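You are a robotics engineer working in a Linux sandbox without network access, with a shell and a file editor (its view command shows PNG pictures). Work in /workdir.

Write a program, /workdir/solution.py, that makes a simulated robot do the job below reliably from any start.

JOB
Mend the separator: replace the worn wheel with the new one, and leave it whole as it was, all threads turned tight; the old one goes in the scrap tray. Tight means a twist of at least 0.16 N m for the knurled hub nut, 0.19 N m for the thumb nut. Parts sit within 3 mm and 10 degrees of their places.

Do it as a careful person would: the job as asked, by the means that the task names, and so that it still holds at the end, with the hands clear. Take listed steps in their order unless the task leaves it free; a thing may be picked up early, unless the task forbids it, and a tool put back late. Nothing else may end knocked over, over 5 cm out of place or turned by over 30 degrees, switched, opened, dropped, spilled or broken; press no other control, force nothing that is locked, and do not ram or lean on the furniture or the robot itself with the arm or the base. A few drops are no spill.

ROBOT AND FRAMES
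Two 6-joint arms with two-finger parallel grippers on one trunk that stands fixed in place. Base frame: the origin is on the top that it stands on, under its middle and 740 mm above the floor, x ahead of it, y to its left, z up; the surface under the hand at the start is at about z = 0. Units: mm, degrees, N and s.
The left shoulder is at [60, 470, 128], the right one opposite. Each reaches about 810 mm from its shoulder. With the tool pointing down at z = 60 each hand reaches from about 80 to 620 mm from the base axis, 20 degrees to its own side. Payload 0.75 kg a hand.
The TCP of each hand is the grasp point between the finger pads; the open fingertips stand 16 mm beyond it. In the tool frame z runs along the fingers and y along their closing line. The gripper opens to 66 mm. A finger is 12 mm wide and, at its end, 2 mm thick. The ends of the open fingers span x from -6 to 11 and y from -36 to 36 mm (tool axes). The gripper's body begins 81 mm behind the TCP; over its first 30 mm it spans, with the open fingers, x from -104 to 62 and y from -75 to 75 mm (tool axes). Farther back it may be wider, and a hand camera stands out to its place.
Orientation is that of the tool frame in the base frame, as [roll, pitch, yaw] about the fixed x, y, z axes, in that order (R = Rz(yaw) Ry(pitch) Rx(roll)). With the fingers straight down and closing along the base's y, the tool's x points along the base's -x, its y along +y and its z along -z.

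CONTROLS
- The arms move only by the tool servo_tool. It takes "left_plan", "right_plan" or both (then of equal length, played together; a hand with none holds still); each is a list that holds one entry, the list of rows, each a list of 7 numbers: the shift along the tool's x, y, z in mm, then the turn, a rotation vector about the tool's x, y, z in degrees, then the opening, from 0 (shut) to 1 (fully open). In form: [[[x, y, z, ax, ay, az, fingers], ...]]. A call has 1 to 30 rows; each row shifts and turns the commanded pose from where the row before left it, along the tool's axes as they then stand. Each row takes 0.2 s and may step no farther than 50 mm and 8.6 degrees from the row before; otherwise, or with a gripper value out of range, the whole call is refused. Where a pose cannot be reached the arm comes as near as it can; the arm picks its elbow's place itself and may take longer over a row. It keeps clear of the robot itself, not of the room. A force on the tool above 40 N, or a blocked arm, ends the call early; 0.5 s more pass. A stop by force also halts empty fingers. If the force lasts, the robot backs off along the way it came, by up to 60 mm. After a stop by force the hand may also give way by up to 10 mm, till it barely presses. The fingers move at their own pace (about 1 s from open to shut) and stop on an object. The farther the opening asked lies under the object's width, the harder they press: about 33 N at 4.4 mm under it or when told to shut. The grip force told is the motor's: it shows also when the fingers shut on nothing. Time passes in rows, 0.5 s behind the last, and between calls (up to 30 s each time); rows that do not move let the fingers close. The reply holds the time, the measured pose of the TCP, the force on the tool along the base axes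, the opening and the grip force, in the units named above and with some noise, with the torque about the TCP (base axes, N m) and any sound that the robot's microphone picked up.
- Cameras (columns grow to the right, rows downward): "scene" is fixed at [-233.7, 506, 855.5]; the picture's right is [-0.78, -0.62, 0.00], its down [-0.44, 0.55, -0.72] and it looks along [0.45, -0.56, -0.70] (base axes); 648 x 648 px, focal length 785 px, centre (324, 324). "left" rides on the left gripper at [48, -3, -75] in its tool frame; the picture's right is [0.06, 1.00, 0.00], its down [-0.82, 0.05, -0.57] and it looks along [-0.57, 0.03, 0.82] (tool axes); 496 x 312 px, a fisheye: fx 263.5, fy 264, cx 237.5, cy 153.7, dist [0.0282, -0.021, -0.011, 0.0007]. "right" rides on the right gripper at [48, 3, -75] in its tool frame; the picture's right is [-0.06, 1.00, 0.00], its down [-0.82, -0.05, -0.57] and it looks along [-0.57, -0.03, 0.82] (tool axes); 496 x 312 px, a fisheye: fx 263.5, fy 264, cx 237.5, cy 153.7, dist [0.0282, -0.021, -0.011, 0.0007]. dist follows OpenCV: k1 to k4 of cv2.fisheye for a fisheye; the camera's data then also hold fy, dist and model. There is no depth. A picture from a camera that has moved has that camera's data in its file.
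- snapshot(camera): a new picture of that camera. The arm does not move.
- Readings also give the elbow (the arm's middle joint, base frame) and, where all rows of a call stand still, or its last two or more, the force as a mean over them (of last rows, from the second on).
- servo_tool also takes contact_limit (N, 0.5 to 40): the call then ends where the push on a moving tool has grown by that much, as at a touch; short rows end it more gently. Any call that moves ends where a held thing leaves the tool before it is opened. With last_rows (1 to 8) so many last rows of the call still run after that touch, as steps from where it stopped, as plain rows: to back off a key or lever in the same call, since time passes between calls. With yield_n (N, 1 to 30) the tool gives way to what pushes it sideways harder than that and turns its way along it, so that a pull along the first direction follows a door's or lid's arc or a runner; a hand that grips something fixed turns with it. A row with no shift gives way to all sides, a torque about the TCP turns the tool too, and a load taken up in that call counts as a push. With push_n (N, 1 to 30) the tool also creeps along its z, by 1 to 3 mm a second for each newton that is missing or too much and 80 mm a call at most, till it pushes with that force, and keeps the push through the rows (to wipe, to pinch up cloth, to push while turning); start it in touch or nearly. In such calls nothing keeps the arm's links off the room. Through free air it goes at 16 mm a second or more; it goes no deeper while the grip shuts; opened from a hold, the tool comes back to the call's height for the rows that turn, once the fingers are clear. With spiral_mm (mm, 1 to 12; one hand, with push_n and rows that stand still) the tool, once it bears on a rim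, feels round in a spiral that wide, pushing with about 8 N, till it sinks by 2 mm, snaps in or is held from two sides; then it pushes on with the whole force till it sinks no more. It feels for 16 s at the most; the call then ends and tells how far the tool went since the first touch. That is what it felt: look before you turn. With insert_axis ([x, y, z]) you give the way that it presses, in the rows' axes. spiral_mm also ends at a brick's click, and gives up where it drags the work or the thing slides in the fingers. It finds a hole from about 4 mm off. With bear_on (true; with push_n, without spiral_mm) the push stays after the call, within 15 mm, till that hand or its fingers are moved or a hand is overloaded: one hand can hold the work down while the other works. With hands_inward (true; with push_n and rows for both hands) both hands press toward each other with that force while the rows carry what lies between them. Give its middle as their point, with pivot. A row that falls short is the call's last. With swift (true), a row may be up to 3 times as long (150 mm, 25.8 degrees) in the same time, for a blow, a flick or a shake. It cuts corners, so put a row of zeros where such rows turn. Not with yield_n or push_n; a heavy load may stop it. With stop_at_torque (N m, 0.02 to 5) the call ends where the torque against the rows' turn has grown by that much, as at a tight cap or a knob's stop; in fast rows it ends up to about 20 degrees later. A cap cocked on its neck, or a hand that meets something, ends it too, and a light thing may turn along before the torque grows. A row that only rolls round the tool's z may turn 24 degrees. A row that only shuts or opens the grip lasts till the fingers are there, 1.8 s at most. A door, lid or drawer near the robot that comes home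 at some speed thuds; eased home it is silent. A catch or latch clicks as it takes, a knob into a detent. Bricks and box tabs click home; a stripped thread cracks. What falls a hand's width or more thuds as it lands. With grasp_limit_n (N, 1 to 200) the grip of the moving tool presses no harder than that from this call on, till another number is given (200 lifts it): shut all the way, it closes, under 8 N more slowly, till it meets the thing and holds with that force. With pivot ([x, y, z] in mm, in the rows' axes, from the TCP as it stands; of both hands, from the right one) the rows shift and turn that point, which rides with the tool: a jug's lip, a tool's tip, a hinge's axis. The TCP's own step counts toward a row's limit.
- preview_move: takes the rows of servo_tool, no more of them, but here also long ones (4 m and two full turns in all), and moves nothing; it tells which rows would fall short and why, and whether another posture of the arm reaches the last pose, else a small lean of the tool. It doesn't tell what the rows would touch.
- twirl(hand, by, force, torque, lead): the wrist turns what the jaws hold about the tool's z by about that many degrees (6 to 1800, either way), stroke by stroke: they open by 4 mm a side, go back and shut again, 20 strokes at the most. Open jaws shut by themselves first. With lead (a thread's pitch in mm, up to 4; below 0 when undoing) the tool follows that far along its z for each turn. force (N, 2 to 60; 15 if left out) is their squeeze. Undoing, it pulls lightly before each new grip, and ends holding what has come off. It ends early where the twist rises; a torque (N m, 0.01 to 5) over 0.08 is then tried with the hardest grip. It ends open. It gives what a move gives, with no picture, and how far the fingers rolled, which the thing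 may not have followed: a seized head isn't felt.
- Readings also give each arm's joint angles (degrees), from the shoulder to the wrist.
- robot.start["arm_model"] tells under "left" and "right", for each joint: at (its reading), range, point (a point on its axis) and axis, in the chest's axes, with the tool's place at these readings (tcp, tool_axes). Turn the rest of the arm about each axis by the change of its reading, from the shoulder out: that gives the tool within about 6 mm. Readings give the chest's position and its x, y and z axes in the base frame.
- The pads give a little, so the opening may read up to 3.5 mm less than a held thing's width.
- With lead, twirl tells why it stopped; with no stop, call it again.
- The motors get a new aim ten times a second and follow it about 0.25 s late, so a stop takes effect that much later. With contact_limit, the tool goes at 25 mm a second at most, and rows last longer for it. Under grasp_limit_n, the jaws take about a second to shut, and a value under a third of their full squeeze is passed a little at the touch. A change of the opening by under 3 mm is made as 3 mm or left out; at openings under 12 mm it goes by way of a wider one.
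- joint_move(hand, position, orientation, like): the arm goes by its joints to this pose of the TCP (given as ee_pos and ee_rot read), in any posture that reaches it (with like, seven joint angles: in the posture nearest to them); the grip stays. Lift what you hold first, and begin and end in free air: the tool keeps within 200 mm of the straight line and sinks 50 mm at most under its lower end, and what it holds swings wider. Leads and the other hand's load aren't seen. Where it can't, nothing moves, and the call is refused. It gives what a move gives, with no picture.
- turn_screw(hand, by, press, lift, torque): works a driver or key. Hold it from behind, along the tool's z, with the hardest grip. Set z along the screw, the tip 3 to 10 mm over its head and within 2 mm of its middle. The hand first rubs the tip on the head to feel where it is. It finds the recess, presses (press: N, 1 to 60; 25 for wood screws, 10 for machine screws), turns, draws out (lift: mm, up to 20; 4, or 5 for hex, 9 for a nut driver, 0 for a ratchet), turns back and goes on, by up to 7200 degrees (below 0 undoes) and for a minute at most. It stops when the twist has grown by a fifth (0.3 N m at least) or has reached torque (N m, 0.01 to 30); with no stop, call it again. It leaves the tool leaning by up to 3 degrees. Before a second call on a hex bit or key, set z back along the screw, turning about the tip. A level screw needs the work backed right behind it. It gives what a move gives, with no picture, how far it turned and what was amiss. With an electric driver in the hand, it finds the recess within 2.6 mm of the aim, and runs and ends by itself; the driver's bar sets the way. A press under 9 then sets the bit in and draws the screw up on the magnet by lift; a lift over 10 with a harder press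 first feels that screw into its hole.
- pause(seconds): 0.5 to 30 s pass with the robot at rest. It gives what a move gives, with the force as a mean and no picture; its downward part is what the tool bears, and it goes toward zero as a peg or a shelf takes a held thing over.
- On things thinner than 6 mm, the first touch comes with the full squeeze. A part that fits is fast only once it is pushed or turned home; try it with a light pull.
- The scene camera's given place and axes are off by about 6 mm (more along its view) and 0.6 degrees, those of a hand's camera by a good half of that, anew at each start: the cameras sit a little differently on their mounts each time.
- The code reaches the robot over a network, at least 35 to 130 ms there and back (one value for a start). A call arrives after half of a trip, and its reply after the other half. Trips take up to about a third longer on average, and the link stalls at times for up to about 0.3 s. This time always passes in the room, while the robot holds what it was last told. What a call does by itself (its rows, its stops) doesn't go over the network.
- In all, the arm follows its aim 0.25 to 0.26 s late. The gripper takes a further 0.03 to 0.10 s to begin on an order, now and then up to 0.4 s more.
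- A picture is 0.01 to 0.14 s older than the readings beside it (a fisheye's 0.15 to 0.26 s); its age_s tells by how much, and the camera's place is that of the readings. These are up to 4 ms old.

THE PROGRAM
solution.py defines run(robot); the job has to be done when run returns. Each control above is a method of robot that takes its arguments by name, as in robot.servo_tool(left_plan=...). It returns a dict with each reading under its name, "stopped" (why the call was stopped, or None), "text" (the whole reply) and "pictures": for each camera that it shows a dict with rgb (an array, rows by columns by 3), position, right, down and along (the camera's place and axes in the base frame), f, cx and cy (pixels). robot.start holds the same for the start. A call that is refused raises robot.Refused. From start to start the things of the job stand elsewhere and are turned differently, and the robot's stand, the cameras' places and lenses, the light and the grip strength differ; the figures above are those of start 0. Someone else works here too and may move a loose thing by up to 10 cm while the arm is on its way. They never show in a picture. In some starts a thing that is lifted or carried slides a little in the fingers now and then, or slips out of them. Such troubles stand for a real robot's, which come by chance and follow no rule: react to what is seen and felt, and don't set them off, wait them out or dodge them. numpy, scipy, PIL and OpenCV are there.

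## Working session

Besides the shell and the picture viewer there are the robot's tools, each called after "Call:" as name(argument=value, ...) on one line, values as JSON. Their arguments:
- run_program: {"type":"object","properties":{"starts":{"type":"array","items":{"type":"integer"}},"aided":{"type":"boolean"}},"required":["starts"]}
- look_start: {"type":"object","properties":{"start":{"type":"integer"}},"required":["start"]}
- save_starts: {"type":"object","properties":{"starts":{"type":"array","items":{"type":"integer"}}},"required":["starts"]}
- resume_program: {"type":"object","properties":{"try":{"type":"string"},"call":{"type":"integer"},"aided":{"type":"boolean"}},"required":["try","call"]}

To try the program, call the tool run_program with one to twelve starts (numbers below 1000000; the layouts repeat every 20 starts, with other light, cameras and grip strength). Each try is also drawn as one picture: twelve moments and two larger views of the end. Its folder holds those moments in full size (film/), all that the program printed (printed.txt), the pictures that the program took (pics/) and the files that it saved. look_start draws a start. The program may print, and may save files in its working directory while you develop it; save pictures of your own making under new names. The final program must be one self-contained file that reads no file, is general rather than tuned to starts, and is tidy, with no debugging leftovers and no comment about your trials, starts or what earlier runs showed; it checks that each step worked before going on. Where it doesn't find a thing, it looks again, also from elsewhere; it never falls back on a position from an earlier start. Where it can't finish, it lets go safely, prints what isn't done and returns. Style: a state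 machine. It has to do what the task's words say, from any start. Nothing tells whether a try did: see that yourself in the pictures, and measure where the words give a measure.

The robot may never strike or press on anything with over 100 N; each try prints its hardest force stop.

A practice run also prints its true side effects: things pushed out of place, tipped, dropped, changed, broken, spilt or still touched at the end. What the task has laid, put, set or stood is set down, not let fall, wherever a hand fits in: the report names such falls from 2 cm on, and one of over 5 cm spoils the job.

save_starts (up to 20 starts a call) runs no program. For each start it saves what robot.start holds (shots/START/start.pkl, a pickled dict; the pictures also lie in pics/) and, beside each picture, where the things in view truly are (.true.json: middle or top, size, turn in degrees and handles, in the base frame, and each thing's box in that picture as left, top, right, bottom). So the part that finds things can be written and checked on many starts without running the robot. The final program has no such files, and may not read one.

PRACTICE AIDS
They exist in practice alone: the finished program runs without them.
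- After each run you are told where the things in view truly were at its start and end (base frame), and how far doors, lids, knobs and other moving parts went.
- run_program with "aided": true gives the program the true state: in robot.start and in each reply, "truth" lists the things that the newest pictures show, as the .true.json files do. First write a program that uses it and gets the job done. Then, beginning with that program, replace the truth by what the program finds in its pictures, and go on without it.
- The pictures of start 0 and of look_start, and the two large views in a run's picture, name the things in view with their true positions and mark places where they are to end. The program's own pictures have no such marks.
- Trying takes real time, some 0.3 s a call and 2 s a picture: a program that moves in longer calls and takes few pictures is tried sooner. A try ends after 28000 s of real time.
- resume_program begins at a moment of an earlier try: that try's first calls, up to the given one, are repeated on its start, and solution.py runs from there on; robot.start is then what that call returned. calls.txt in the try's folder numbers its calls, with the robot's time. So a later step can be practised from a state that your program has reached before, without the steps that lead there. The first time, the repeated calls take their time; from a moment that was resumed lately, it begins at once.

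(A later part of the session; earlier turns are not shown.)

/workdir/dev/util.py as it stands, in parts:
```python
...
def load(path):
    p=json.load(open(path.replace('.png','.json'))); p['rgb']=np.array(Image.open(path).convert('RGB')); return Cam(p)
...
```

```bash
cd /workdir && cat src/e_vision.py src/f_arm.py
```

```text
# ------------------------------------------------------------------------------------ vision

class Picture:
    """A picture, balanced to a grey table, in the channels that the edge models use."""

    def __init__(self, data):
        self.data = {key: value for key, value in data.items() if key != "rgb"}
        rgb = data["rgb"].astype(np.float32)
        self.height, self.width = rgb.shape[:2]
        level = rgb.mean(2)
        plain = (np.ptp(rgb, axis=2) < 0.25 * level) & (level > 0.8 * np.percentile(level, 60))
        if plain.sum() > 500:
            rgb *= 130 / np.median(rgb[plain], axis=0)
        self.rgb = rgb
        warm = 300 * (rgb[..., 0] - rgb[..., 2]) / (rgb.sum(2) + 30)
        self.channels = [rgb.mean(2), rgb[..., 0].copy(), warm, -warm]
        self.blocked = np.zeros(rgb.shape[:2], np.uint8)
        self._slopes = {}

    def block_fingers(self, lens, from_tool, opening, margin=3):
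        """Mark the pixels that the hand's own fingers fill."""
        self.blocked[:] = 0
        for s in (1, -1):
            back, front = (lens.project(carry(from_tool, np.linspace(*finger_points(line, opening, s), 12)))
                           for line in (FINGER_BACK, FINGER_FRONT))
            outer = self.width * (0.5 + s)
            corners = [*back, *front, (outer, front[-1, 1] - 12), (outer, 2 * self.height),
                       back[0] + 4 * (back[0] - back[1])]
            cv2.fillPoly(self.blocked, [np.round(corners).astype(np.int32)], 1)
        self.blocked = cv2.dilate(self.blocked, np.ones((2 * margin + 1,) * 2))

    def _index(self, pixels):
        index = np.clip(np.round(pixels), 0, (self.width - 1, self.height - 1)).astype(int)
        return index[..., 1], index[..., 0]

    def shows(self, pixels, fingers=False):
        inside = ((pixels > 3) & (pixels < (self.width - 4, self.height - 4))).all(-1)
        return inside if fingers else inside & (self.blocked[self._index(pixels)] == 0)

    def at(self, image, pixels):
        return image[self._index(pixels)]

    def agreement(self, edges, pixels, normals):
        """How well the picture's slope at these pixels suits the edges, from 0 to 1."""
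        result = np.zeros(pixels.shape[:-1])
        for channel in np.unique(edges[:, 9]).astype(int):
            if channel not in self._slopes:
                soft = cv2.GaussianBlur(self.channels[channel], (0, 0), 1.4)
                slope = np.stack(np.gradient(soft)[::-1], -1)
                self._slopes[channel] = slope / (norm(slope)[..., None] + 2.5)
            mine = edges[:, 9] == channel
            fall = -(self.at(self._slopes[channel], pixels[..., mine, :]) * normals[mine]).sum(-1)
            sign = edges[mine, 10]
            result[..., mine] = np.where(sign == 0, np.abs(fall), np.maximum(sign * fall, 0)) ** 2
        return result

    def find_edges(self, edges, pixels, normals, reach):
        """Offset and strength of the best edge along each normal, within `reach` pixels."""
        steps = np.arange(-reach - 1.5, reach + 1.51, 0.5)
        across = normals[:, None, ::-1] * (-1, 1)
        profile = np.zeros((len(pixels), len(steps)))
        for channel in np.unique(edges[:, 9]).astype(int):
            mine = edges[:, 9] == channel
            path = pixels[mine, None] + steps[:, None] * normals[mine, None]
            for side in (-1, 0, 1):
                where = (path + side * across[mine]).astype(np.float32)
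                profile[mine] += cv2.remap(self.channels[channel], where, None, cv2.INTER_CUBIC,
                                           borderMode=cv2.BORDER_REPLICATE) / 3
        fall = (profile[:, :-4] - profile[:, 4:]) / 2
        fall = np.where(edges[:, 10:11] == 0, np.abs(fall), fall * edges[:, 10:11])
        before, here, after, steps = fall[:, :-2], fall[:, 1:-1], fall[:, 2:], steps[3:-3]
        peak = (here >= before) & (here > after) & (here > 2.0)
        merit = peak * np.minimum(here, 25) * np.exp(-0.5 * (steps / (0.6 * reach)) ** 2)
        best = np.arange(len(merit)), merit.argmax(1)
        bend = np.minimum(before[best] - 2 * here[best] + after[best], -1e-6)
        offset = steps[best[1]] + np.clip(0.25 * (before[best] - after[best]) / bend, -0.5, 0.5)
        return offset, here[best] * peak[best]


def seen_edges(picture, lens, things, index):
    """Visible edge points of one of the things, with their pixels and outward normals.

    A thing is a shape with its pose in the camera's frame; a shape without solids is the fingers.
    """
    shape, placed = things[index]
    edges = shape.outline(inverse(placed)[:3, 3])
    points = carry(placed, edges[:, :3])
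    pixels = lens.project(points)
    keep = picture.shows(pixels, fingers=not shape.drums and not shape.boxes)
    for number, (other, where) in enumerate(things):
        back = inverse(where)
        keep &= ~other.hides(carry(back, points), back[:3, 3], -0.4 if number == index else 0.6)
    edges, pixels = edges[keep], pixels[keep]
    along, outward = (lens.project(carry(placed, edges[:, :3] + 0.2 * edges[:, k:k + 3])) - pixels
                      for k in (3, 6))
    normals = unit(along[:, ::-1] * (1, -1))
    return edges, pixels, normals * np.where((normals * outward).sum(1) < 0, -1, 1)[:, None]


def best_shift(picture, lens, things, index, shifts):
    """Which of the shifts (camera frame) lays a thing best on the picture, and how well."""
    edges, _, normals = seen_edges(picture, lens, things, index)
    if len(edges) < 8:
        return 0, 0.0
    pixels = lens.project(carry(things[index][1], edges[:, :3]) + shifts[:, None])
    score = picture.agreement(edges, pixels, normals) @ edges[:, 12] / edges[:, 12].sum()
    return int(score.argmax()), float(score.max())


def grid(*spans):
    """All combinations of (half width, step) spans, one a row."""
    axes = [np.arange(-round(half / step), round(half / step) + 1) * step for half, step in spans]
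    return np.stack(np.meshgrid(*axes, indexing="ij"), -1).reshape(-1, len(spans)).astype(float)


def fit_edges(picture, scene, mean, covariance, start=None, reaches=(5, 4, 3, 2, 2), fitted=None):
    """Fit the unknowns of `scene` to a picture, under a Gaussian prior.

    `scene` maps the unknowns to a lens and a list of things; the first `fitted` of these are
    measured, and the rest only hide them. Gives the unknowns, their covariance, and for each
    measured thing the share of its edge points that were found, and their number.
    """
    prior = np.linalg.inv(covariance)
    x = np.array(mean if start is None else start, float)
    information, support = prior, []
    for reach in reaches:
        lens, things = scene(x)
        found, support = [], []
        for index in range(len(things) if fitted is None else fitted):
            edges, pixels, normals = seen_edges(picture, lens, things, index)
            if len(edges) == 0:
                support.append((0.0, 0))
                continue
            offset, strength = picture.find_edges(edges, pixels, normals, reach)
            weight = np.minimum(strength / 10, 1) * edges[:, 12]
            found.append((index, edges[:, :3], pixels + offset[:, None] * normals, normals, weight))
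            hit = (strength > 3) & (np.abs(offset) < 1.0)
            support.append((float(hit @ edges[:, 12] / edges[:, 12].sum()), len(edges)))
        if not found:
            break

        def misfit(values):
            lens, things = scene(values)
            return np.concatenate([((lens.project(carry(things[i][1], points)) - goal) * normals).sum(1)
                                   for i, points, goal, normals, _ in found])

        error = misfit(x)
        slope = np.stack([(misfit(x + step) - error) / 0.01 for step in 0.01 * np.eye(len(x))], 1)
        trust = np.concatenate([entry[4] for entry in found]) / (0.4 * reach) ** 2
        change = np.zeros(len(x))
        for _ in range(5):
            weight = trust / (1 + ((error + slope @ change) / (0.22 * reach)) ** 2)
            information = prior + slope.T @ (slope * weight[:, None])
            change = -np.linalg.solve(information, slope.T @ (weight * error) + prior @ (x - mean))
        x = x + change
    return x, np.linalg.inv(information), support


# -------------------------------------------------------------------------------------- arms

JOINTS = [0, 1, 3, 4, 5, 6]                 # the six of the seven listed joints that move
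FRICTION = np.array([0.3, 0.65, 0.45, 0.35, 0.4, 0.2])   # how far each joint trails its command

# An arm's calibration: its parts, and how far each may lie from nought before anything is seen.
OFFSETS, SAG, STAND = slice(0, 6), slice(6, 8), slice(8, 11)
MOUNT_SHIFT, MOUNT_TURN, LENS, SITE = slice(11, 14), slice(14, 17), slice(17, 20), slice(20, 23)
SPREAD = np.r_[1, 1.2, 1.2, 2.5, 2, 2.5, 0.4, 0.4, 1.5, 0.2, 0.2,
               3, 3, 6, 0.4, 0.4, 0.4, 0.6, 1.5, 1.5, 20, 20, 10]
SLACK = np.array([0.3, 0.3, 0.3, 0.1, 0.1, 0.1])         # what is left in any single picture


class Arm:
    """One arm with its camera. Poses are true ones, as far as the calibration knows them."""

    def __init__(self, robot, side):
        self.robot, self.side = robot, side
        start = robot.start
        model = start["arm_model"][side]
        chest = np.array(start["chest position"], float)
        self.axes = unit(np.array(model["axis"], float)[JOINTS])
        self.points = np.array(model["point"], float)[JOINTS] + chest
        self.zero = np.array(model["at"], float)[JOINTS]
        self.limits = np.array(model["range"], float)[JOINTS]
        self.tool = pose(np.array(model["tcp"]) + chest)
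        self.tool[:3, :3] = Rotation.from_matrix(np.array(model["tool_axes"]).T).as_matrix()
        data = start["pictures"][side]
        self.lens_data = {key: value for key, value in data.items() if key != "rgb"}
        self.nominal_mount = inverse(self.read_pose(start)) @ camera_pose(data)
        self.values = np.zeros(len(SPREAD))
        self.covariance = np.diag(SPREAD ** 2)
        self.grip = 1.0
        self.take(start)
        self.command = self.joints.copy()

    # kinematics

    def chain(self, joints):
        """Tool pose at these joint angles, and how it moves with each of them."""
        placed, axes, points = np.eye(4), [], []
        for axis, point, angle in zip(self.axes, self.points, joints - self.zero):
            axes.append(placed[:3, :3] @ axis)
            points.append(placed[:3, :3] @ point + placed[:3, 3])
            link = pose(turn=axis * angle)
            link[:3, 3] = point - link[:3, :3] @ point
            placed = placed @ link
        placed = placed @ self.tool
        axes = np.array(axes)
        return placed, np.vstack([np.radians(np.cross(axes, placed[:3, 3] - points)).T, axes.T])

    def true_pose(self, joints, values=None):
        values = self.values if values is None else values
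        lever = self.chain(joints)[1][2, 1:3]
        bent = joints + values[OFFSETS]
        bent[1:3] += values[SAG] * (lever + (7.5, 5.0)) / 3
        rise, roll, pitch = values[STAND]
        return pose((0, 0, rise), (roll, pitch, 0)) @ self.chain(bent)[0]

    def solve(self, target, joints, forward=None):
        """Joint angles near `joints` that give a pose, or None where there are none."""
        forward = forward or self.true_pose
        for _ in range(40):
            error = difference(target, forward(joints))
            if norm(error) < 0.01:
                return joints
            slope = self.chain(joints)[1]
            step = np.linalg.solve(slope.T @ slope + 1e-3 * np.eye(6), slope.T @ error)
            joints = joints + step * min(1.0, 15 / np.abs(step).max())
        return None

    def reaches(self, target, margin=4.0):
        """Whether a pose lies well within the joints' ranges."""
        joints = self.joints
        for share in (0.25, 0.5, 0.75, 1.0):
            way = share * difference(target, self.pose)
            joints = self.solve(shifted(self.pose, way[:3], way[3:]), joints)
            if joints is None:
                return False
        return bool(((joints > self.limits[:, 0] + margin) & (joints < self.limits[:, 1] - margin)).all())

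    # readings

    def read_pose(self, reply):
        placed = pose(reply[self.side + "_ee_pos"])
        placed[:3, :3] = Rotation.from_euler("xyz", reply[self.side + "_ee_rot"], degrees=True).as_matrix()
        return placed

    def take(self, reply):
        """Note the readings of a reply. The read pose tells the joints more finely than their own."""
        rough = np.array(reply[self.side + "_joint angles"], float)[JOINTS]
        placed, slope = self.chain(rough)
        trust = slope.T * (100, 100, 100, 400, 400, 400)
        error = difference(self.read_pose(reply), placed)
        self.joints = rough + np.linalg.solve(trust @ slope + 100 * np.eye(6), trust @ error)
        self.opening = reply[self.side + "_opening"]
        self.squeeze = reply[self.side + "_finger_force"]
        self.force = np.array(reply[self.side + "_wrist_force"], float)
        self.moment = np.array(reply[self.side + "_moment"], float)
        self.stopped, self.text = reply["stopped"], reply["text"]
        return reply

    @property
    def pose(self):
        return self.true_pose(self.joints)

    @property
    def place(self):
        return self.pose[:3, 3]

    def mount(self, values):
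        return self.nominal_mount @ pose(values[MOUNT_SHIFT], values[MOUNT_TURN])

    def site(self, values=None):
        """The separator's pose."""
        x, y, yaw = (self.values if values is None else values)[SITE]
        return upright((x, y, 0), yaw)

    # motion

    def rows_to(self, goals, step):
        """Servo rows that lead the command through these joint angles on straight lines."""
        rows, here = [], self.chain(self.command)[0]
        for goal in goals:
            start = here
            way = difference(self.chain(goal)[0], start)
            count = int(np.ceil(max(norm(way[:3]) / step, norm(way[3:]) / 8.0, 1e-6)))
            for share in np.arange(1, count + 1) / count:
                there = shifted(start, share * way[:3], share * way[3:])
                row = inverse(here) @ there
                rows.append([*row[:3, 3], *rotvec(row)])
                here = there
        return rows

    def play(self, rows, **options):
        """Run rows with the present grip, and keep the estimate of the command near the joints."""
        rows = [[*map(float, row), float(self.grip)] for row in rows]
        for first in range(0, len(rows), 30):
            plan = {self.side + "_plan": [rows[first:first + 30]]}
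            self.take(self.robot.servo_tool(**plan, **options))
            if self.stopped:
                break
        trail = np.clip(self.command - self.joints, -1.3 * FRICTION, 1.3 * FRICTION)
        self.command = self.joints + (0 if self.stopped or "out of reach" in self.text else trail)

    def move(self, *targets, step=35.0, rest=0, **options):
        """Go through the poses on straight lines, leading each joint by its friction at the end."""
        goals, joints, here = [], self.joints, self.pose
        for target in targets:
            way = difference(target, here)
            for share in (0.4, 0.8, 1.0):
                before = joints
                joints = self.solve(shifted(here, share * way[:3], share * way[3:]), joints)
                if joints is None:
                    raise Trouble(f"the {self.side} hand can't reach {np.round(target[:3, 3])}")
            goals.append(joints)
            here = target
        heading = np.clip((joints - before) / 0.015, -1, 1)
        trail = self.command - self.joints
        lead = np.where(trail * heading > 0.8 * FRICTION, trail, 0.8 * FRICTION * heading)
        goals[-1] = joints + lead
        rows = self.rows_to(goals, step)
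        self.command = goals[-1]
        self.play(rows + [np.zeros(6)] * rest, **options)

    def settle(self, target, within=0.7, height=1.2, tries=8):
        """Correct the pose until it lies this near the target, sideways and in height."""
        for _ in range(tries):
            error = difference(target, self.pose)
            if norm(error[:2]) < within and abs(error[2]) < height and norm(error[3:]) < 1.0:
                return True
            self.move(target, rest=1)
        return False

    def set_opening(self, width, **options):
        self.grip = float(np.clip(width / FULL_OPEN, 0, 1))
        self.play([np.zeros(6)] * 2, **options)

    def twirl(self, **options):
        self.take(self.robot.twirl(hand=self.side, **options))
        self.command = self.joints.copy()

    # seeing

    def snapshot(self):
        return self.prepare(self.robot.snapshot(camera=self.side)["pictures"][self.side])

    def prepare(self, data):
        picture = Picture(data)
        picture.block_fingers(self.lens(), inverse(self.mount(self.values)), self.opening)
        return picture

    def lens(self, values=None):
        return Lens(self.lens_data, (self.values if values is None else values)[LENS])

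    def camera(self):
        return self.pose @ self.mount(self.values)

    def observe(self, picture, things, spread=(), start=None, **options):
        """Fit things to a picture, together with the calibration.

        `things` maps the calibration, the tool's pose and the further unknowns, whose prior is
        `spread`, to a list of shapes with their poses in the base frame.
        """
        known = len(self.values)
        memory = {}

        def scene(x):
            key = x[:STAND.stop].tobytes()
            if key not in memory:
                memory[key] = self.true_pose(self.joints, x)
            tool = shifted(memory[key], x[known:known + 3], x[known + 3:known + 6])
            to_camera = inverse(tool @ self.mount(x))
            return self.lens(x), [(shape, to_camera @ placed)
                                  for shape, placed in things(x[:known], tool, x[known + 6:])]

        mean = np.r_[self.values, np.zeros(6 + len(spread))]
        covariance = np.diag(np.r_[self.values * 0, SLACK, spread] ** 2)
        covariance[:known, :known] = self.covariance
        first = mean if start is None else np.r_[start, mean[known:]]
        x, covariance, support = fit_edges(picture, scene, mean, covariance, first, **options)
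        return Sighting(x[:known], covariance[:known, :known], x[known:known + 6], x[known + 6:], support)

    def learn(self, sighting):
        self.values = sighting.values
        self.covariance = sighting.covariance + np.diag((0.004 * SPREAD * (SPREAD < 10)) ** 2)

    def find_fingers(self, picture):
        """Calibrate the camera's mount on the open fingers."""
        shape = fingers_shape(self.opening)
        shifts = grid((11, 1), (11, 1), (18, 2))
        things = [(shape, inverse(self.mount(self.values)))]
        start = self.values.copy()
        start[MOUNT_SHIFT] -= shifts[best_shift(picture, self.lens(), things, 0, shifts)[0]]
        sighting = self.observe(picture, lambda values, tool, _: [(shape, tool)], start=start)
        if sighting.support[0][0] < 0.6:
            return False
        self.learn(sighting)
        return True


class Sighting:
    """What a fit gave: the calibration, the hand's stray from it, and the things' own unknowns."""

    def __init__(self, values, covariance, slack, unknowns, support):
        self.values, self.covariance = values, covariance
        self.slack, self.unknowns, self.support = slack, unknowns, support


class Trouble(Exception):
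    """A step can't be finished."""


def camera_pose(data):
    placed = pose(data["position"])
    axes = np.array([data["right"], data["down"], data["along"]], float).T
    placed[:3, :3] = Rotation.from_matrix(axes).as_matrix()
    return placed
```

```bash
cd /workdir && cat dev/build.py dev/hooks.py dev/x_common.py dev/x1.py dev/mont.py; ls runs; ls runs/006_start0; cat shots/0/pics/*scene*.true.json | head -150
```

```text
import sys,glob
files=sorted(glob.glob('/workdir/src/*.py'))
lib=''.join(open(f).read() for f in files)
open('/workdir/dev/lib.py','w').write(lib+open('/workdir/dev/hooks.py').read())
if len(sys.argv)>1 and sys.argv[1]=='lib': sys.exit()
out=lib
if len(sys.argv)>1: out+=open('/workdir/dev/hooks.py').read()+''.join(open(f).read() for f in sys.argv[1:])
open('/workdir/solution.py','w').write(out.rstrip()+'\n')

# ---- dev hooks
import pickle, os, time, sys
np.set_printoptions(precision=2,suppress=True,linewidth=200)
class Recorder:
    def __init__(s,robot):
        s.robot=robot; s.start=robot.start; s.Refused=robot.Refused; s.n=0; s.f=open('log.pkl','wb'); pickle.dump(('start',{},robot.start),s.f); s.truth=robot.start.get('truth')
    def __getattr__(s,name):
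        def call(**kw):
            r=getattr(s.robot,name)(**kw); s.n+=1; pickle.dump((name,kw,r),s.f); s.f.flush()
            if r.get('truth'): s.truth=r['truth']
            extra=[l for l in r['text'].split('\n') if not l.startswith(('left_','right_','chest','t:','taken','left joints allow','right joints allow'))]
            if extra or r['stopped']: print('   [%d %s]'%(s.n,name),r['stopped'],' | '.join(extra))
            return r
        return call
def overlay(picture,lens,things,scale=2):
    img=cv2.resize((255*np.clip(picture.rgb/230,0,1)**.8).astype(np.uint8),None,fx=scale,fy=scale,interpolation=cv2.INTER_CUBIC)
    for i in range(len(things)):
        for p in seen_edges(picture,lens,things,i)[1]:
            cv2.circle(img,tuple(np.round(((p+.5)*scale-.5)*16).astype(int)),14,[(0,255,0),(255,0,255),(255,255,0),(0,255,255)][i%4],-1,cv2.LINE_AA,4)
    return img
def save_img(name,img): cv2.imwrite(name,img[...,::-1])
def read_log(path):
    out=[]
    with open(path,'rb') as f:
        while True:
            try: out.append(pickle.load(f))
            except EOFError: return out
GU,TN,BA,WH,CO,HN,FI=guard_shape(),thumb_nut_shape(),base_shape(),wheel_shape(DARK),collar_shape(),hub_nut_shape(),fingers_shape(66.05)
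def calibrate(robot,X):
    arm=Arm(robot,'left'); print('fingers',arm.find_fingers(Picture(robot.start['pictures']['left'])))
    def sep_things(values,tool,_):
        S=arm.site(values)
        return [(GU,S@pose((0,0,112))),(TN,S@pose((0,52,117))),(TN,S@pose((0,-52,117))),(BA,S),(WH,S@pose((0,0,50))),(CO,S@pose((0,0,72))),(HN,S@pose((0,0,83)))]
    arm.values[SITE]=(X,60,0)
    for i,(off,z,yaw) in enumerate([((-45,0),225,0),((-85,0),190,0),((-40,-30),195,50),((-25,45),195,-60),((-35,0),185,0)]):
        arm.move(hand_down(carry(arm.site(),(*off,z)),yaw),rest=2)
        pic=arm.snapshot(); start=arm.values.copy()
        if i==0:
            C=arm.camera(); th=[(sh,inverse(C)@T) for sh,T in sep_things(arm.values,arm.pose,0)]
            sh=grid((24,1.5),(24,1.5),(16,4)); k,sc=best_shift(pic,arm.lens(),th,0,sh@C[:3,:3]); start[SITE]+=(*sh[k][:2],0); start[STAND][0]-=sh[k][2]
        sg=arm.observe(pic,sep_things,start=start,reaches=(10,8,6,4,3,2,2) if i<2 else (6,4,3,2,2)); arm.learn(sg)
        print('cal',i,sg.slack,[round(a,1) for a,n in sg.support])
    print(arm.values)
    return arm
def rel(arm):
    T=inverse(arm.site())@arm.pose
    return f"at {T[:3,3]} yaw {yaw_of(T):.1f} tilt {np.degrees(T[:2,2])} open {arm.opening} sq {arm.squeeze} F {arm.force} M {arm.moment}"
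def settle(arm,T,**k):
    n=arm.robot.n; ok=arm.settle(T,**k); print('settle',ok,arm.robot.n-n,difference(T,arm.pose))
def tr(robot,name):
    print('   truth',[(t['centre'],t['yaw'],t['tilt'],t['size'],t['foot_top_z']) for t in robot.truth if t['name']==name and 'centre' in t])
def roll(arm,by,per=20,**o):
    n=int(np.ceil(abs(by)/per)); arm.command=arm.command.copy(); arm.command[5]+=by
    arm.play([[0,0,0,0,0,-by/n]]*n,**o)
def run(robot):
    robot=Recorder(robot)
    X=[t for t in robot.start['truth'] if t['name']=='wheel guard'][0]['centre'][0]
    arm=calibrate(robot,X); S=arm.site()
    def at(x,y,z,yaw=0): return S@hand_down((x,y,z),yaw)
    def yaw(): return yaw_of(inverse(S)@arm.pose)
    arm.grip=38/66
    arm.move(at(0,52,170)); settle(arm,at(0,52,158))
    z0=139.5
    settle(arm,at(0,52,z0)); print(rel(arm))
    arm.set_opening(0); print('shut',rel(arm))
    for k in range(10): roll(arm,1.5); print('break',rel(arm))
    turned=15
    for k in range(10):
        arm.set_opening(36); roll(arm,-165-arm.joints[5])
        settle(arm,at(0,52,z0+min(turned/360,6.5),yaw()),within=1.0); arm.set_opening(0); z1=arm.place[2]
        roll(arm,300); turned+=300; print('rolled',turned,rel(arm))
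        arm.move(at(0,52,z1+7,yaw()),step=3,rest=1); print('pull',rel(arm)); arm.snapshot(); tr(robot,'thumb nut')
        if arm.place[2]>z1+4.5: break
        arm.move(at(0,52,z1+.8,yaw()),step=3)
    arm.move(shifted(arm.pose,(0,0,25)),step=10); print('lift',rel(arm))
    roll(arm,-yaw())
    arm.snapshot(); tr(robot,'thumb nut')
    arm.move(at(-40,52,185),rest=1); arm.snapshot();
    arm.move(at(0,52,170)); settle(arm,at(0,52,156)); arm.snapshot(); tr(robot,'thumb nut')
    arm.move(at(0,52,135),step=4,contact_limit=6); print('touch',rel(arm)); arm.snapshot(); tr(robot,'thumb nut')
    roll(arm,-200,push_n=4); print('pushroll',rel(arm)); arm.snapshot(); tr(robot,'thumb nut')
    z1=arm.place[2]
    arm.move(at(0,52,z1+6,yaw()),step=3,rest=1); print('pull',rel(arm)); arm.snapshot(); tr(robot,'thumb nut')
    arm.move(at(0,52,z1,yaw()),step=3)
    for k in range(9):
        arm.set_opening(36); roll(arm,165-arm.joints[5]); arm.snapshot(); tr(robot,'thumb nut')
        zt=[t['centre'][2] for t in robot.truth if t['name']=='thumb nut' and t['centre'][1]>60][0]
        settle(arm,at(0,52,zt+14.5,yaw()),within=1.0); arm.set_opening(0,grasp_limit_n=8); print('shut',rel(arm))
        roll(arm,-300,per=15,stop_at_torque=0.1); print('rolled',rel(arm))
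        if arm.stopped: break
    arm.snapshot(); tr(robot,'thumb nut')
    arm.set_opening(36); roll(arm,-yaw()); settle(arm,at(0,52,z0,0),within=1.0); arm.set_opening(0,grasp_limit_n=200)
    for k in range(16):
        roll(arm,-1.5); print('tight',rel(arm))
        if abs(arm.moment[2])>0.35: break
    arm.set_opening(36); arm.snapshot(); tr(robot,'thumb nut')
    arm.move(at(0,52,200))
import sys
from PIL import Image, ImageDraw
def mont(files,out,cols=2,scale=1.0,crop=None):
    ims=[Image.open(f).convert('RGB') for f in files]
    if crop: ims=[i.crop(crop) for i in ims]
    ims=[i.resize((int(i.width*scale),int(i.height*scale)),Image.BICUBIC) for i in ims]
    w=max(i.width for i in ims);h=max(i.height for i in ims)
    M=Image.new('RGB',(w*cols,h*((len(ims)+cols-1)//cols)))
    for k,i in enumerate(ims):
        ImageDraw.Draw(i).text((2,i.height-12),files[k].split('/')[-1],fill=(255,0,255))
        M.paste(i,((k%cols)*w,(k//cols)*h))
    M.save(out)
if __name__=='__main__':
    mont(sys.argv[4:],sys.argv[1],int(sys.argv[2]),float(sys.argv[3]))
002_start0
003_start0
003_start3
003_start5
004_start0
004_start3
005_start0
006_start0
calls.txt
film
film.png
log.pkl
pics
printed.txt
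solution.py
{"time_s": 0.0, "things": [{"name": "new wheel", "centre": [160.0, -38.0, 11.0], "size": [56.0, 56.0, 22.0], "yaw": -178.0, "tilt": 0, "foot_top_z": [0.0, 22.0], "box": [336, 407, 378, 444]}, {"name": "spacer collar", "centre": [280.0, 60.0, 78.0], "size": [25.0, 25.0, 11.0], "yaw": -90.0, "tilt": 0, "foot_top_z": [72.0, 83.0], "box": [234, 391, 248, 402]}, {"name": "wheel guard", "centre": [280.0, 60.0, 125.0], "size": [136.0, 56.0, 25.0], "yaw": -90.0, "tilt": 0, "foot_top_z": [112.0, 137.0], "box": [181, 332, 288, 418]}, {"name": "thumb nut", "centre": [280.0, 112.0, 125.0], "size": [26.0, 26.0, 16.0], "yaw": -90.0, "tilt": 0, "foot_top_z": [117.0, 133.0], "box": [195, 380, 217, 402]}, {"name": "thumb nut", "centre": [280.0, 8.0, 125.0], "size": [26.0, 26.0, 16.0], "yaw": -90.0, "tilt": 0, "foot_top_z": [117.0, 133.0], "box": [253, 333, 273, 353]}, {"name": "worn wheel", "centre": [280.0, 60.0, 61.0], "size": [56.0, 56.0, 22.0], "yaw": -90.0, "tilt": 0, "foot_top_z": [50.0, 72.0], "box": [221, 386, 261, 422]}, {"name": "scrap tray", "top": [290.0, 320.0, 3.0], "size": [120.0, 90.0], "yaw": -90.0}, {"name": "scrap tray", "centre": [290.0, 320.0, 15.0], "size": [150.0, 120.0, 30.0], "yaw": -90.0, "tilt": 0, "foot_top_z": [0.0, 30.0], "box": [65, 483, 161, 627]}, {"name": "leaflet", "centre": [493.0, 24.0, 133.0], "size": [420.0, 193.0, 265.0], "yaw": -87.0, "tilt": 0, "foot_top_z": [0.0, 265.0], "box": [0, 119, 291, 468]}]}
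```

View /workdir/start0/pics/000_scene.png

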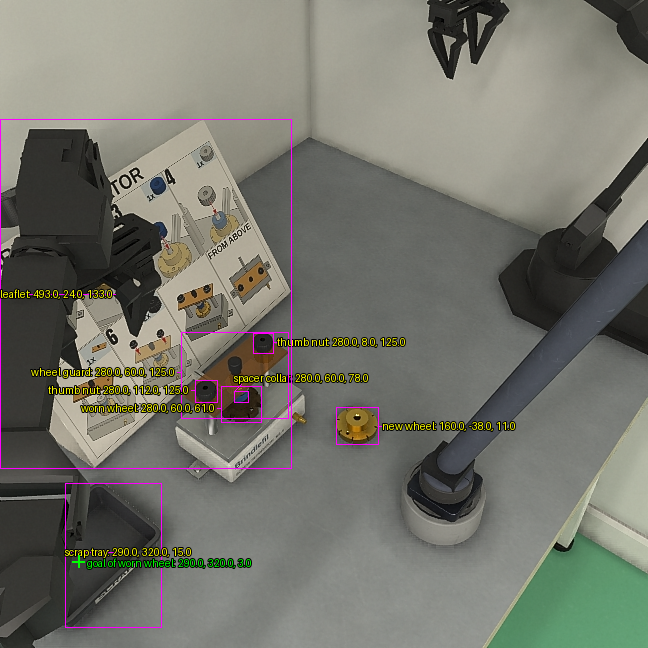

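```bash
cd /workdir && cat runs/006_start0/printed.txt | head -120; ls runs/006_start0/pics | head -50; python3 - <<'E'
import pickle
s=pickle.load(open('shots/0/start.pkl','rb'))
print(s.keys()); print(s['text'][:3000]); print(s['arm_model'])
E
```

```text
fingers True
cal 0 [-0. -0. -0.  0. -0. -0.] [0.9, 1.0, 1.0, 1.0, 0.0, 0.0, 0.0]
cal 1 [ 0.44  0.01  0.06 -0.    0.01  0.02] [0.9, 1.0, 1.0, 1.0, 1.0, 0.0, 0.0]
cal 2 [-0.01  0.03  0.08  0.01  0.    0.  ] [0.9, 0.9, 1.0, 1.0, 1.0, 0.0, 0.0]
cal 3 [ 0.06 -0.09  0.21 -0.06  0.07  0.1 ] [1.0, 0.9, 1.0, 1.0, 0.8, 0.0, 0.0]
cal 4 [ 0.21 -0.09 -0.14 -0.01 -0.04 -0.01] [0.9, 1.0, 1.0, 0.9, 0.0, 0.0, 0.0]
[ -0.01   0.52  -0.38  -1.81   1.29   0.27   0.07   0.12  -0.6   -0.01  -0.22   3.22   0.57  -3.53   0.36   0.42   0.39   0.61   0.32  -1.18 281.65  62.98   0.6 ]
settle True 3 [-0.15  0.26 -0.02  0.15  0.07 -0.06]
settle True 1 [ 0.1   0.15 -1.15  0.49  0.27 -0.06]
at [ -0.1   51.85 140.65] yaw 0.1 tilt [ 0.27 -0.49] open 38.1 sq 0.1 F [ 0.6 -0.9  1.6] M [0.04 0.03 0.01]
shut at [ -0.08  52.14 140.18] yaw -0.1 tilt [ 0.25 -0.36] open 24.8 sq 32.7 F [-0.5  1.5  4.6] M [-0.02  0.    0.05]
break at [ -0.07  52.14 140.18] yaw 0.5 tilt [ 0.27 -0.37] open 24.8 sq 32.7 F [-0.3  0.6  5.3] M [ 0.07  0.   -0.11]
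break at [ -0.08  52.14 140.18] yaw 2.3 tilt [ 0.26 -0.38] open 24.8 sq 32.6 F [-0.5  0.5  5.4] M [ 0.03 -0.01 -0.11]
break at [ -0.08  52.25 140.17] yaw 3.9 tilt [ 0.23 -0.33] open 24.8 sq 33.4 F [-0.1  0.1  6.3] M [ 0.04  0.02 -0.12]
break at [ -0.08  52.24 140.18] yaw 5.2 tilt [ 0.28 -0.33] open 24.8 sq 33.3 F [-0.3 -0.4  6. ] M [ 0.05  0.03 -0.09]
break at [ -0.08  52.24 140.18] yaw 6.7 tilt [ 0.25 -0.36] open 24.8 sq 33.4 F [-0.2  0.7  5.8] M [ 0.04  0.   -0.08]
break at [ -0.07  52.25 140.18] yaw 8.2 tilt [ 0.29 -0.3 ] open 24.8 sq 33.4 F [-0.2  0.1  5.2] M [ 0.01 -0.01 -0.11]
break at [ -0.09  52.24 140.18] yaw 9.9 tilt [ 0.27 -0.32] open 24.8 sq 33.1 F [-0.7  0.4  5.9] M [ 0.06  0.03 -0.1 ]
break at [ -0.08  52.23 140.19] yaw 11.4 tilt [ 0.34 -0.32] open 24.8 sq 33.5 F [-0.1  0.5  5.3] M [ 0.04  0.02 -0.07]
break at [ -0.1   52.26 140.18] yaw 12.7 tilt [ 0.31 -0.29] open 24.8 sq 32.6 F [0.1 0.2 4.6] M [ 0.01  0.01 -0.09]
break at [ -0.09  52.25 140.19] yaw 14.2 tilt [ 0.35 -0.29] open 24.8 sq 33.1 F [-0.9  0.   5.8] M [ 0.05 -0.02 -0.05]
settle True 3 [ 0.68 -0.55  0.34 -0.13 -0.1   0.  ]
rolled 315 at [ -0.26  53.07 139.42] yaw 76.6 tilt [0.12 0.27] open 24.8 sq 33.6 F [ 1.4 -1.   2.8] M [-0.03 -0.08 -0.06]
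pull at [ -0.18  53.27 139.51] yaw 77.2 tilt [0.07 0.29] open 24.8 sq 33.1 F [  3.   -3.4 -18.8] M [-0.22 -0.24  0.01]
   truth [([280.0, 112.0, 126.0], -136.0, 0, [26.0, 26.0, 16.0], [118.0, 134.0]), ([280.0, 8.0, 125.0], -90.0, 0, [26.0, 26.0, 16.0], [117.0, 133.0])]
settle False 8 [ 0.69 -0.06 -0.01 -0.03 -0.13 -0.01]
rolled 615 at [ -0.51  51.56 141.05] yaw 76.9 tilt [-0.21 -0.26] open 24.8 sq 32.7 F [-0.1 -0.1  0.4] M [-0.17 -0.25 -0.01]
pull at [ -0.58  51.65 141.3 ] yaw 77.4 tilt [-0.01  0.03] open 24.8 sq 33.3 F [  5.3  -7.7 -21. ] M [-0.3  -0.01 -0.02]
   truth [([280.0, 112.0, 127.0], 162.0, 0, [26.0, 26.0, 16.0], [119.0, 135.0]), ([280.0, 8.0, 125.0], -90.0, 0, [26.0, 26.0, 16.0], [117.0, 133.0])]
settle True 2 [-0.31 -0.24 -0.69  0.09  0.13  0.32]
rolled 915 at [ -0.61  51.55 142.57] yaw 76.4 tilt [ 0.13 -0.22] open 24.8 sq 33.3 F [ 0.3 -1.   2.9] M [ 0.05  0.   -0.05]
pull at [ -0.49  51.67 142.78] yaw 76.9 tilt [-0.18  0.15] open 24.8 sq 33.4 F [  4.1  -6.6 -24. ] M [-0.19 -0.2   0.05]
   truth [([280.0, 112.0, 128.0], 102.0, 0, [26.0, 26.0, 16.0], [120.0, 136.0]), ([280.0, 8.0, 125.0], -90.0, 0, [26.0, 26.0, 16.0], [117.0, 133.0])]
settle True 3 [ 0.2  -0.16 -0.34 -0.09 -0.04 -0.07]
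rolled 1215 at [ -0.47  52.54 143.18] yaw 77.2 tilt [ 0.18 -0.35] open 24.8 sq 33.1 F [ 1.1 -4.  -0.1] M [-0.03 -0.19 -0.01]
pull at [ -0.37  52.48 143.4 ] yaw 77.5 tilt [-0.24  0.34] open 24.8 sq 33.0 F [ 0.4 -3.5 -8.4] M [-0.29 -0.2   0.03]
   truth [([280.0, 112.0, 128.0], 41.0, 0, [26.0, 26.0, 16.0], [120.0, 136.0]), ([280.0, 8.0, 125.0], -90.0, 0, [26.0, 26.0, 16.0], [117.0, 133.0])]
settle True 4 [-0.31 -0.78  0.35 -0.19  0.02 -0.39]
rolled 1515 at [ -0.38  52.45 143.3 ] yaw 76.5 tilt [ 0.19 -0.24] open 24.8 sq 32.9 F [ 1.  -3.9  0.2] M [ 0.   -0.19 -0.06]
pull at [ -0.37  52.35 143.4 ] yaw 76.8 tilt [-0.05  0.02] open 24.5 sq 33.2 F [ 2.3 -3.6 -9.8] M [-0.27 -0.2   0.04]
   truth [([280.0, 112.0, 129.0], -20.0, 0, [26.0, 26.0, 16.0], [121.0, 137.0]), ([280.0, 8.0, 125.0], -90.0, 0, [26.0, 26.0, 16.0], [117.0, 133.0])]
settle True 4 [-0.7  -0.05  0.62  0.09  0.17 -0.15]
rolled 1815 at [ -0.57  50.94 145.08] yaw 76.6 tilt [ 0.24 -0.15] open 24.1 sq 33.1 F [0.4 1.9 0. ] M [ 0.2   0.29 -0.05]
pull at [ -0.59  51.03 145.18] yaw 77.1 tilt [ 0.04 -0.19] open 24.1 sq 32.7 F [  4.5  -6.4 -20. ] M [-0.22 -0.08  0.02]
   truth [([280.0, 112.0, 130.0], -81.0, 0, [26.0, 26.0, 16.0], [122.0, 138.0]), ([280.0, 8.0, 125.0], -90.0, 0, [26.0, 26.0, 16.0], [117.0, 133.0])]
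settle True 4 [ 0.29  0.24 -0.43  0.03 -0.03 -0.06]
rolled 2115 at [ -0.31  51.46 145.65] yaw 76.8 tilt [-0.23 -0.34] open 24.1 sq 33.1 F [-0.9  1.4  0.3] M [-0.14 -0.19 -0.04]
pull at [ -0.36  51.44 145.91] yaw 77.3 tilt [-0.    0.12] open 24.1 sq 33.1 F [  3.7  -6.8 -18.4] M [-0.28 -0.03  0.01]
   truth [([280.0, 112.0, 131.0], -144.0, 0, [26.0, 26.0, 16.0], [123.0, 139.0]), ([280.0, 8.0, 125.0], -90.0, 0, [26.0, 26.0, 16.0], [117.0, 133.0])]
settle True 2 [-0.43  0.36 -0.81  0.22  0.15  0.33]
rolled 2415 at [ -0.79  51.07 145.88] yaw 76.9 tilt [ 0.07 -0.12] open 24.1 sq 32.7 F [-1.1  0.   2.8] M [-0.01 -0.06 -0.04]
pull at [ -1.72  53.65 152.95] yaw 77.3 tilt [-0.31  0.52] open 24.1 sq 32.9 F [-0.2  0.  -1.7] M [-0.01 -0.02  0.03]
   truth [([279.0, 114.0, 138.0], 156.0, 1, [26.0, 26.0, 16.0], [130.0, 146.0]), ([280.0, 8.0, 125.0], -90.0, 0, [26.0, 26.0, 16.0], [117.0, 133.0])]
lift at [ -2.09  55.45 177.72] yaw 77.3 tilt [-0.47  1.06] open 24.1 sq 32.8 F [ 0.1  0.8 -1.7] M [-0.07  0.   -0.08]
   truth [([278.0, 116.0, 164.0], 79.0, 1, [26.0, 26.0, 16.0], [156.0, 173.0]), ([280.0, 8.0, 125.0], -90.0, 0, [26.0, 26.0, 16.0], [117.0, 133.0])]
settle True 1 [-0.37  0.47  0.14 -0.06  0.37  0.35]
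   truth [([282.0, 111.0, 141.0], 78.0, 0, [26.0, 26.0, 16.0], [133.0, 149.0]), ([280.0, 8.0, 125.0], -90.0, 0, [26.0, 26.0, 16.0], [117.0, 133.0])]
   [120 servo_tool] stopped in row 4 (left hand): the force on the tool changed by as much as was asked; the commanded pose now lies on the row's line, as far along as the tool got stopped in row 4 (left hand): the force on the tool changed by as much as was asked; the commanded pose now lies on the row's line, as far along as the tool got
touch at [  0.25  51.63 149.42] yaw -0.3 tilt [ 0.26 -0.06] open 24.1 sq 32.7 F [-1.2 -0.9  2.2] M [-0.05  0.07 -0.04]
   truth [([282.0, 112.0, 134.0], 78.0, 0, [26.0, 26.0, 16.0], [126.0, 142.0]), ([280.0, 8.0, 125.0], -90.0, 0, [26.0, 26.0, 16.0], [117.0, 133.0])]
pushroll at [  0.66  51.52 147.04] yaw 160.3 tilt [ 0.61 -0.07] open 24.1 sq 33.3 F [-1.   0.3  0.6] M [0.05 0.07 0.  ]
   truth [([280.0, 112.0, 132.0], -122.0, 0, [26.0, 26.0, 16.0], [124.0, 140.0]), ([280.0, 8.0, 125.0], -90.0, 0, [26.0, 26.0, 16.0], [117.0, 133.0])]
pull at [ -0.62  52.64 148.94] yaw 159.7 tilt [0.05 0.25] open 24.1 sq 32.9 F [ 1.  -0.6 -1.2] M [-0.02 -0.06  0.03]
   truth [([279.0, 113.0, 134.0], -122.0, 0, [26.0, 26.0, 16.0], [126.0, 142.0]), ([280.0, 8.0, 125.0], -90.0, 0, [26.0, 26.0, 16.0], [117.0, 133.0])]
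   truth [([280.0, 112.0, 131.0], -122.0, 0, [26.0, 26.0, 16.0], [123.0, 139.0]), ([280.0, 8.0, 125.0], -90.0, 0, [26.0, 26.0, 16.0], [117.0, 133.0])]
settle True 5 [ 0.47 -0.46  0.1  -0.08 -0.1   0.08]
shut at [ -0.66  52.46 145.4 ] yaw 105.8 tilt [-0.12  0.07] open 24.8 sq 8.4 F [0.3 1.2 0.5] M [-0.03 -0.01 -0.04]
rolled at [ -0.56  52.15 144.79] yaw 166.5 tilt [-0.15  0.05] open 24.8 sq 8.9 F [-0.9  1.5  0.1] M [ 0.04 -0.02  0.04]
   truth [([280.0, 112.0, 130.0], -60.0, 0, [26.0, 26.0, 16.0], [122.0, 138.0]), ([280.0, 8.0, 125.0], -90.0, 0, [26.0, 26.0, 16.0], [117.0, 133.0])]
settle True 0 [ 0.98  0.03 -0.49 -0.12 -0.23  0.  ]
shut at [ -0.39  52.06 144.98] yaw 106.2 tilt [-0.27  0.02] open 24.8 sq 8.6 F [ 0.5  0.  -0.2] M [-0.04 -0.03  0.01]
rolled at [ -0.17  52.24 144.12] yaw 166.8 tilt [-0.12  0.17] open 24.8 sq 8.8 F [ 0.7 -0.6  0.3] M [ 0.06 -0.08  0.05]
   truth [([280.0, 112.0, 129.0], 1.0, 0, [26.0, 26.0, 16.0], [121.0, 137.0]), ([280.0, 8.0, 125.0], -90.0, 0, [26.0, 26.0, 16.0], [117.0, 133.0])]
settle True 5 [-0.23  0.56  0.21  0.06  0.15  0.11]
shut at [ -0.49  51.98 142.98] yaw 105.9 tilt [0.01 0.06] open 24.8 sq 8.9 F [ 0.8 -2.5  0.1] M [ 0.    0.03 -0.01]
rolled at [ -0.37  52.35 142.39] yaw 166.4 tilt [-0.02  0.11] open 24.8 sq 8.5 F [ 0.9 -1.7 -0.2] M [ 0.07 -0.05  0.02]
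   truth [([280.0, 112.0, 128.0], 62.0, 0, [26.0, 26.0, 16.0], [120.0, 136.0]), ([280.0, 8.0, 125.0], -90.0, 0, [26.0, 26.0, 16.0], [117.0, 133.0])]
settle True 4 [-0.12 -0.14 -0.1  -0.04  0.12  0.01]
shut at [ -0.18  51.95 142.6 ] yaw 105.8 tilt [-0.09 -0.01] open 24.8 sq 9.1 F [-0.4  0.7 -0.7] M [-0.06  0.03 -0.01]
rolled at [  0.02  52.17 141.9 ] yaw 166.3 tilt [-0.2   0.27] open 24.8 sq 8.6 F [-1.8  0.6 -0.6] M [ 0.1  -0.08  0.02]
   truth [([280.0, 112.0, 128.0], 122.0, 0, [26.0, 26.0, 16.0], [120.0, 136.0]), ([280.0, 8.0, 125.0], -90.0, 0, [26.0, 26.0, 16.0], [117.0, 133.0])]
settle True 6 [-0.73  0.65 -0.29  0.17  0.2  -0.  ]
shut at [  0.19  50.74 142.76] yaw 106.4 tilt [ 0.05 -0.31] open 24.8 sq 7.7 F [-1.3  1.6  0.5] M [-0.02 -0.01  0.01]
rolled at [  1.1   51.86 141.98] yaw 167.3 tilt [ 0.05 -0.12] open 24.8 sq 8.3 F [-1.5  0.5  1.3] M [0.01 0.03 0.02]
   truth [([280.0, 112.0, 127.0], -177.0, 0, [26.0, 26.0, 16.0], [119.0, 135.0]), ([280.0, 8.0, 125.0], -90.0, 0, [26.0, 26.0, 16.0], [117.0, 133.0])]
settle True 4 [-0.    0.26  0.71  0.08  0.07  0.17]
shut at [ -0.08  50.85 141.09] yaw 106.3 tilt [ 0.3  -0.15] open 24.8 sq 7.7 F [-2.4  2.   0.3] M [ 0.02 -0.07 -0.02]
rolled at [  0.63  51.85 140.5 ] yaw 166.8 tilt [0.32 0.11] open 24.8 sq 7.5 F [-1.5  1.9  0. ] M [ 0.06 -0.04  0.03]
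   truth [([280.0, 112.0, 126.0], -116.0, 0, [26.0, 26.0, 16.0], [118.0, 134.0]), ([280.0, 8.0, 125.0], -90.0, 0, [26.0, 26.0, 16.0], [117.0, 133.0])]
settle True 1 [-0.11 -0.05  0.61 -0.09  0.12 -0.19]
shut at [ -0.57  52.97 139.8 ] yaw 106.4 tilt [-0.14  0.25] open 24.8 sq 8.2 F [ 0.8 -1.   1.3] M [0.11 0.02 0.02]
rolled at [ -1.17  52.28 139.27] yaw 166.8 tilt [-0.26  0.05] open 24.8 sq 8.9 F [ 1.  -1.3  0.1] M [ 0.01 -0.08  0.03]
   truth [([280.0, 112.0, 125.0], -57.0, 0, [26.0, 26.0, 16.0], [117.0, 133.0]), ([280.0, 8.0, 125.0], -90.0, 0, [26.0, 26.0, 16.0], [117.0, 133.0])]
settle True 1 [-0.42  0.23  0.83  0.01  0.14 -0.27]
shut at [  0.2   50.75 138.49] yaw 106.4 tilt [0.17 0.02] open 24.8 sq 9.3 F [-2.   3.2  0.9] M [-0.03  0.13 -0.04]
   [192 servo_tool] stopped in row 6 (left hand): the torque grew by the amount asked; the commanded pose is now the measured one stopped in row 6 (left hand): the torque grew by the amount asked; the commanded pose is now the measured one
rolled at [ -1.36  51.37 138.21] yaw 34.4 tilt [0.03 0.36] open 24.8 sq 8.8 F [0.7 0.1 0.9] M [-0.11 -0.02 -0.12]
   truth [([280.0, 112.0, 125.0], -129.0, 0, [26.0, 26.0, 16.0], [117.0, 133.0]), ([280.0, 8.0, 125.0], -90.0, 0, [26.0, 26.0, 16.0], [117.0, 133.0])]
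settle True 5 [ 0.58  0.26 -0.18  0.06 -0.03  0.02]
tight at [  0.02  52.55 139.8 ] yaw -0.9 tilt [0.04 0.06] open 24.5 sq 33.1 F [-1.8  1.7  1.3] M [ 0.02 -0.03  0.19]
tight at [  0.03  52.55 139.8 ] yaw -2.4 tilt [0.07 0.07] open 24.5 sq 32.8 F [-1.7  1.8  1.6] M [-0.02  0.    0.16]
tight at [  0.04  52.44 139.81] yaw -3.8 tilt [0.09 0.01] open 24.5 sq 33.2 F [-1.9  2.4  1.1] M [-0.05  0.01  0.2 ]
tight at [  0.02  52.44 139.79] yaw -5.3 tilt [0.07 0.01] open 24.5 sq 32.7 F [-2.2  2.3  2.6] M [0.02 0.   0.21]
tight at [  0.03  52.44 139.8 ] yaw -6.7 tilt [0.1  0.02] open 24.5 sq 33.0 F [-2.1  2.7  1.9] M [ 0.02 -0.03  0.22]
tight at [  0.03  52.46 139.79] yaw -8.1 tilt [0.06 0.03] open 24.5 sq 33.1 F [-1.1  1.8  1.8] M [0.   0.01 0.28]
tight at [  0.04  52.45 139.79] yaw -9.7 tilt [0.09 0.03] open 24.5 sq 33.0 F [-1.8  1.8  1.5] M [0.   0.06 0.29]
tight at [  0.02  52.44 139.79] yaw -11.1 tilt [ 0.04 -0.01] open 24.5 sq 33.3 F [-2.8  1.9  1.6] M [-0.05  0.03  0.26]
tight at [  0.03  52.44 139.79] yaw -12.5 tilt [ 0.07 -0.01] open 24.5 sq 33.3 F [-1.7  2.4  1.9] M [-0.03  0.09  0.31]
tight at [  0.05  52.33 139.8 ] yaw -14.2 tilt [ 0.08 -0.01] open 24.5 sq 33.0 F [-1.7  2.3  2.3] M [0.05 0.01 0.34]
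tight at [  0.04  52.34 139.8 ] yaw -15.4 tilt [0.05 0.  ] open 24.5 sq 33.5 F [-2.3  2.   1.5] M [ 0.05 -0.03  0.33]
tight at [  0.04  52.33 139.8 ] yaw -17.3 tilt [0.07 0.  ] open 24.5 sq 32.9 F [-0.7  1.8  1.5] M [-0.22  0.14  0.35]
tight at [  0.04  52.34 139.79] yaw -18.3 tilt [0.05 0.01] open 24.5 sq 33.5 F [-1.5  1.5  1.6] M [ 0.2  -0.08  0.42]
   truth [([280.0, 112.0, 125.0], -148.0, 0, [26.0, 26.0, 16.0], [117.0, 133.0]), ([280.0, 8.0, 125.0], -90.0, 0, [26.0, 26.0, 16.0], [117.0, 133.0])]
000_left.json
000_left.png
000_right.json
000_right.png
000_scene.json
000_scene.png
002_left.json
002_left.png
004_left.json
004_left.png
007_left.json
007_left.png
009_left.json
009_left.png
012_left.json
012_left.png
041_left.json
041_left.png
059_left.json
059_left.png
070_left.json
070_left.png
082_left.json
082_left.png
095_left.json
095_left.png
108_left.json
108_left.png
121_left.json
121_left.png
132_left.json
132_left.png
135_left.json
135_left.png
137_left.json
137_left.png
140_left.json
140_left.png
142_left.json
142_left.png
145_left.json
145_left.png
147_left.json
147_left.png
151_left.json
151_left.png
163_left.json
163_left.png
169_left.json
169_left.png
dict_keys(['stopped', 'text', 't', 'left_ee_pos', 'left_ee_rot', 'left_wrist_force', 'left_moment', 'left_opening', 'left_finger_force', 'left_joint angles', 'left_elbow', 'right_ee_pos', 'right_ee_rot', 'right_wrist_force', 'right_moment', 'right_opening', 'right_finger_force', 'right_joint angles', 'right_elbow', 'chest position', 'chest axes', 'pictures', 'arm_model'])
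t: 0.0
left_ee_pos: [272.1, 227.9, 314.8]
left_ee_rot: [179.1, -0.7, 179.9]
left_wrist_force: [0.0, -0.7, -0.1]
left_moment: [0.03, 0.0, 0.02]
left_opening: 66.1
left_finger_force: 0.1
left_joint angles: [48.8, -4.2, 0.0, 78.2, 0.0, 107.2, 48.7]
left_elbow: [85.1, 441.9, 431.9]
right_ee_pos: [300.2, -469.7, 324.3]
right_ee_rot: [-179.9, -0.9, -179.6]
right_wrist_force: [0.1, 0.9, -0.5]
right_moment: [0.0, -0.03, 0.01]
right_opening: 66.1
right_finger_force: 0.1
right_joint angles: [0.2, -19.1, 0.0, 91.0, -0.1, 109.0, -0.3]
right_elbow: [17.9, -470.0, 431.0]
chest position: [-0.2, 0.0, 128.0]
chest axes: [[1.0, 0.0, 0.0], [0.0, 1.0, 0.0], [0.0, 0.0, 1.0]]
{'left': {'at': [48.82, -4.19, 0.0, 78.17, 0.02, 107.19, 48.69], 'range': [[-175.0, 175.0], [-104.0, 70.0], [0.0, 0.0], [2.0, 178.0], [-175.0, 175.0], [-105.0, 126.0], [-175.0, 175.0]], 'point': [[60.0, 470.0, -48.0], [60.0, 470.0, 0.0], [60.0, 470.0, 0.0], [84.7, 441.8, 303.6], [211.2, 297.1, 358.8], [274.5, 224.8, 386.4], [273.1, 226.3, 281.7]], 'axis': [[0.0, 0.0, -1.0], [0.7527, 0.6584, 0.0], [0.0, 0.0, 0.0], [0.7527, 0.6584, 0.0], [-0.6328, 0.7234, -0.276], [0.7527, 0.6583, -0.0003], [0.0136, -0.0151, 0.9998]], 'slides': [False, False, False, False, False, False, False], 'tcp': [271.9, 227.8, 186.7], 'tool_axes': [[-0.9999, 0.0015, 0.0128], [0.0017, 0.9999, 0.015], [-0.0128, 0.0151, -0.9998]]}, 'right': {'at': [0.16, -19.06, 0.0, 90.99, -0.08, 109.01, -0.34], 'range': [[-175.0, 175.0], [-104.0, 70.0], [0.0, 0.0], [2.0, 178.0], [-175.0, 175.0], [-105.0, 126.0], [-175.0, 175.0]], 'point': [[60.0, -470.0, -48.0], [60.0, -470.0, 0.0], [60.0, -470.0, 0.0], [18.3, -470.1, 303.0], [208.5, -469.6, 365.1], [303.5, -469.3, 396.1], [301.8, -469.5, 291.3]], 'axis': [[0.0, 0.0, 1.0], [-0.0027, 1.0, 0.0], [0.0, 0.0, 0.0], [-0.0027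, 1.0, 0.0], [0.9507, 0.0026, 0.3101], [-0.0023, 1.0, -0.0014], [-0.0165, -0.0014, -0.9999]], 'slides': [False, False, False, False, False, False, False], 'tcp': [300.3, -469.6, 196.4], 'tool_axes': [[-0.9998, -0.0075, 0.0157], [-0.0075, 1.0, -0.0013], [-0.0157, -0.0014, -0.9999]]}}
```

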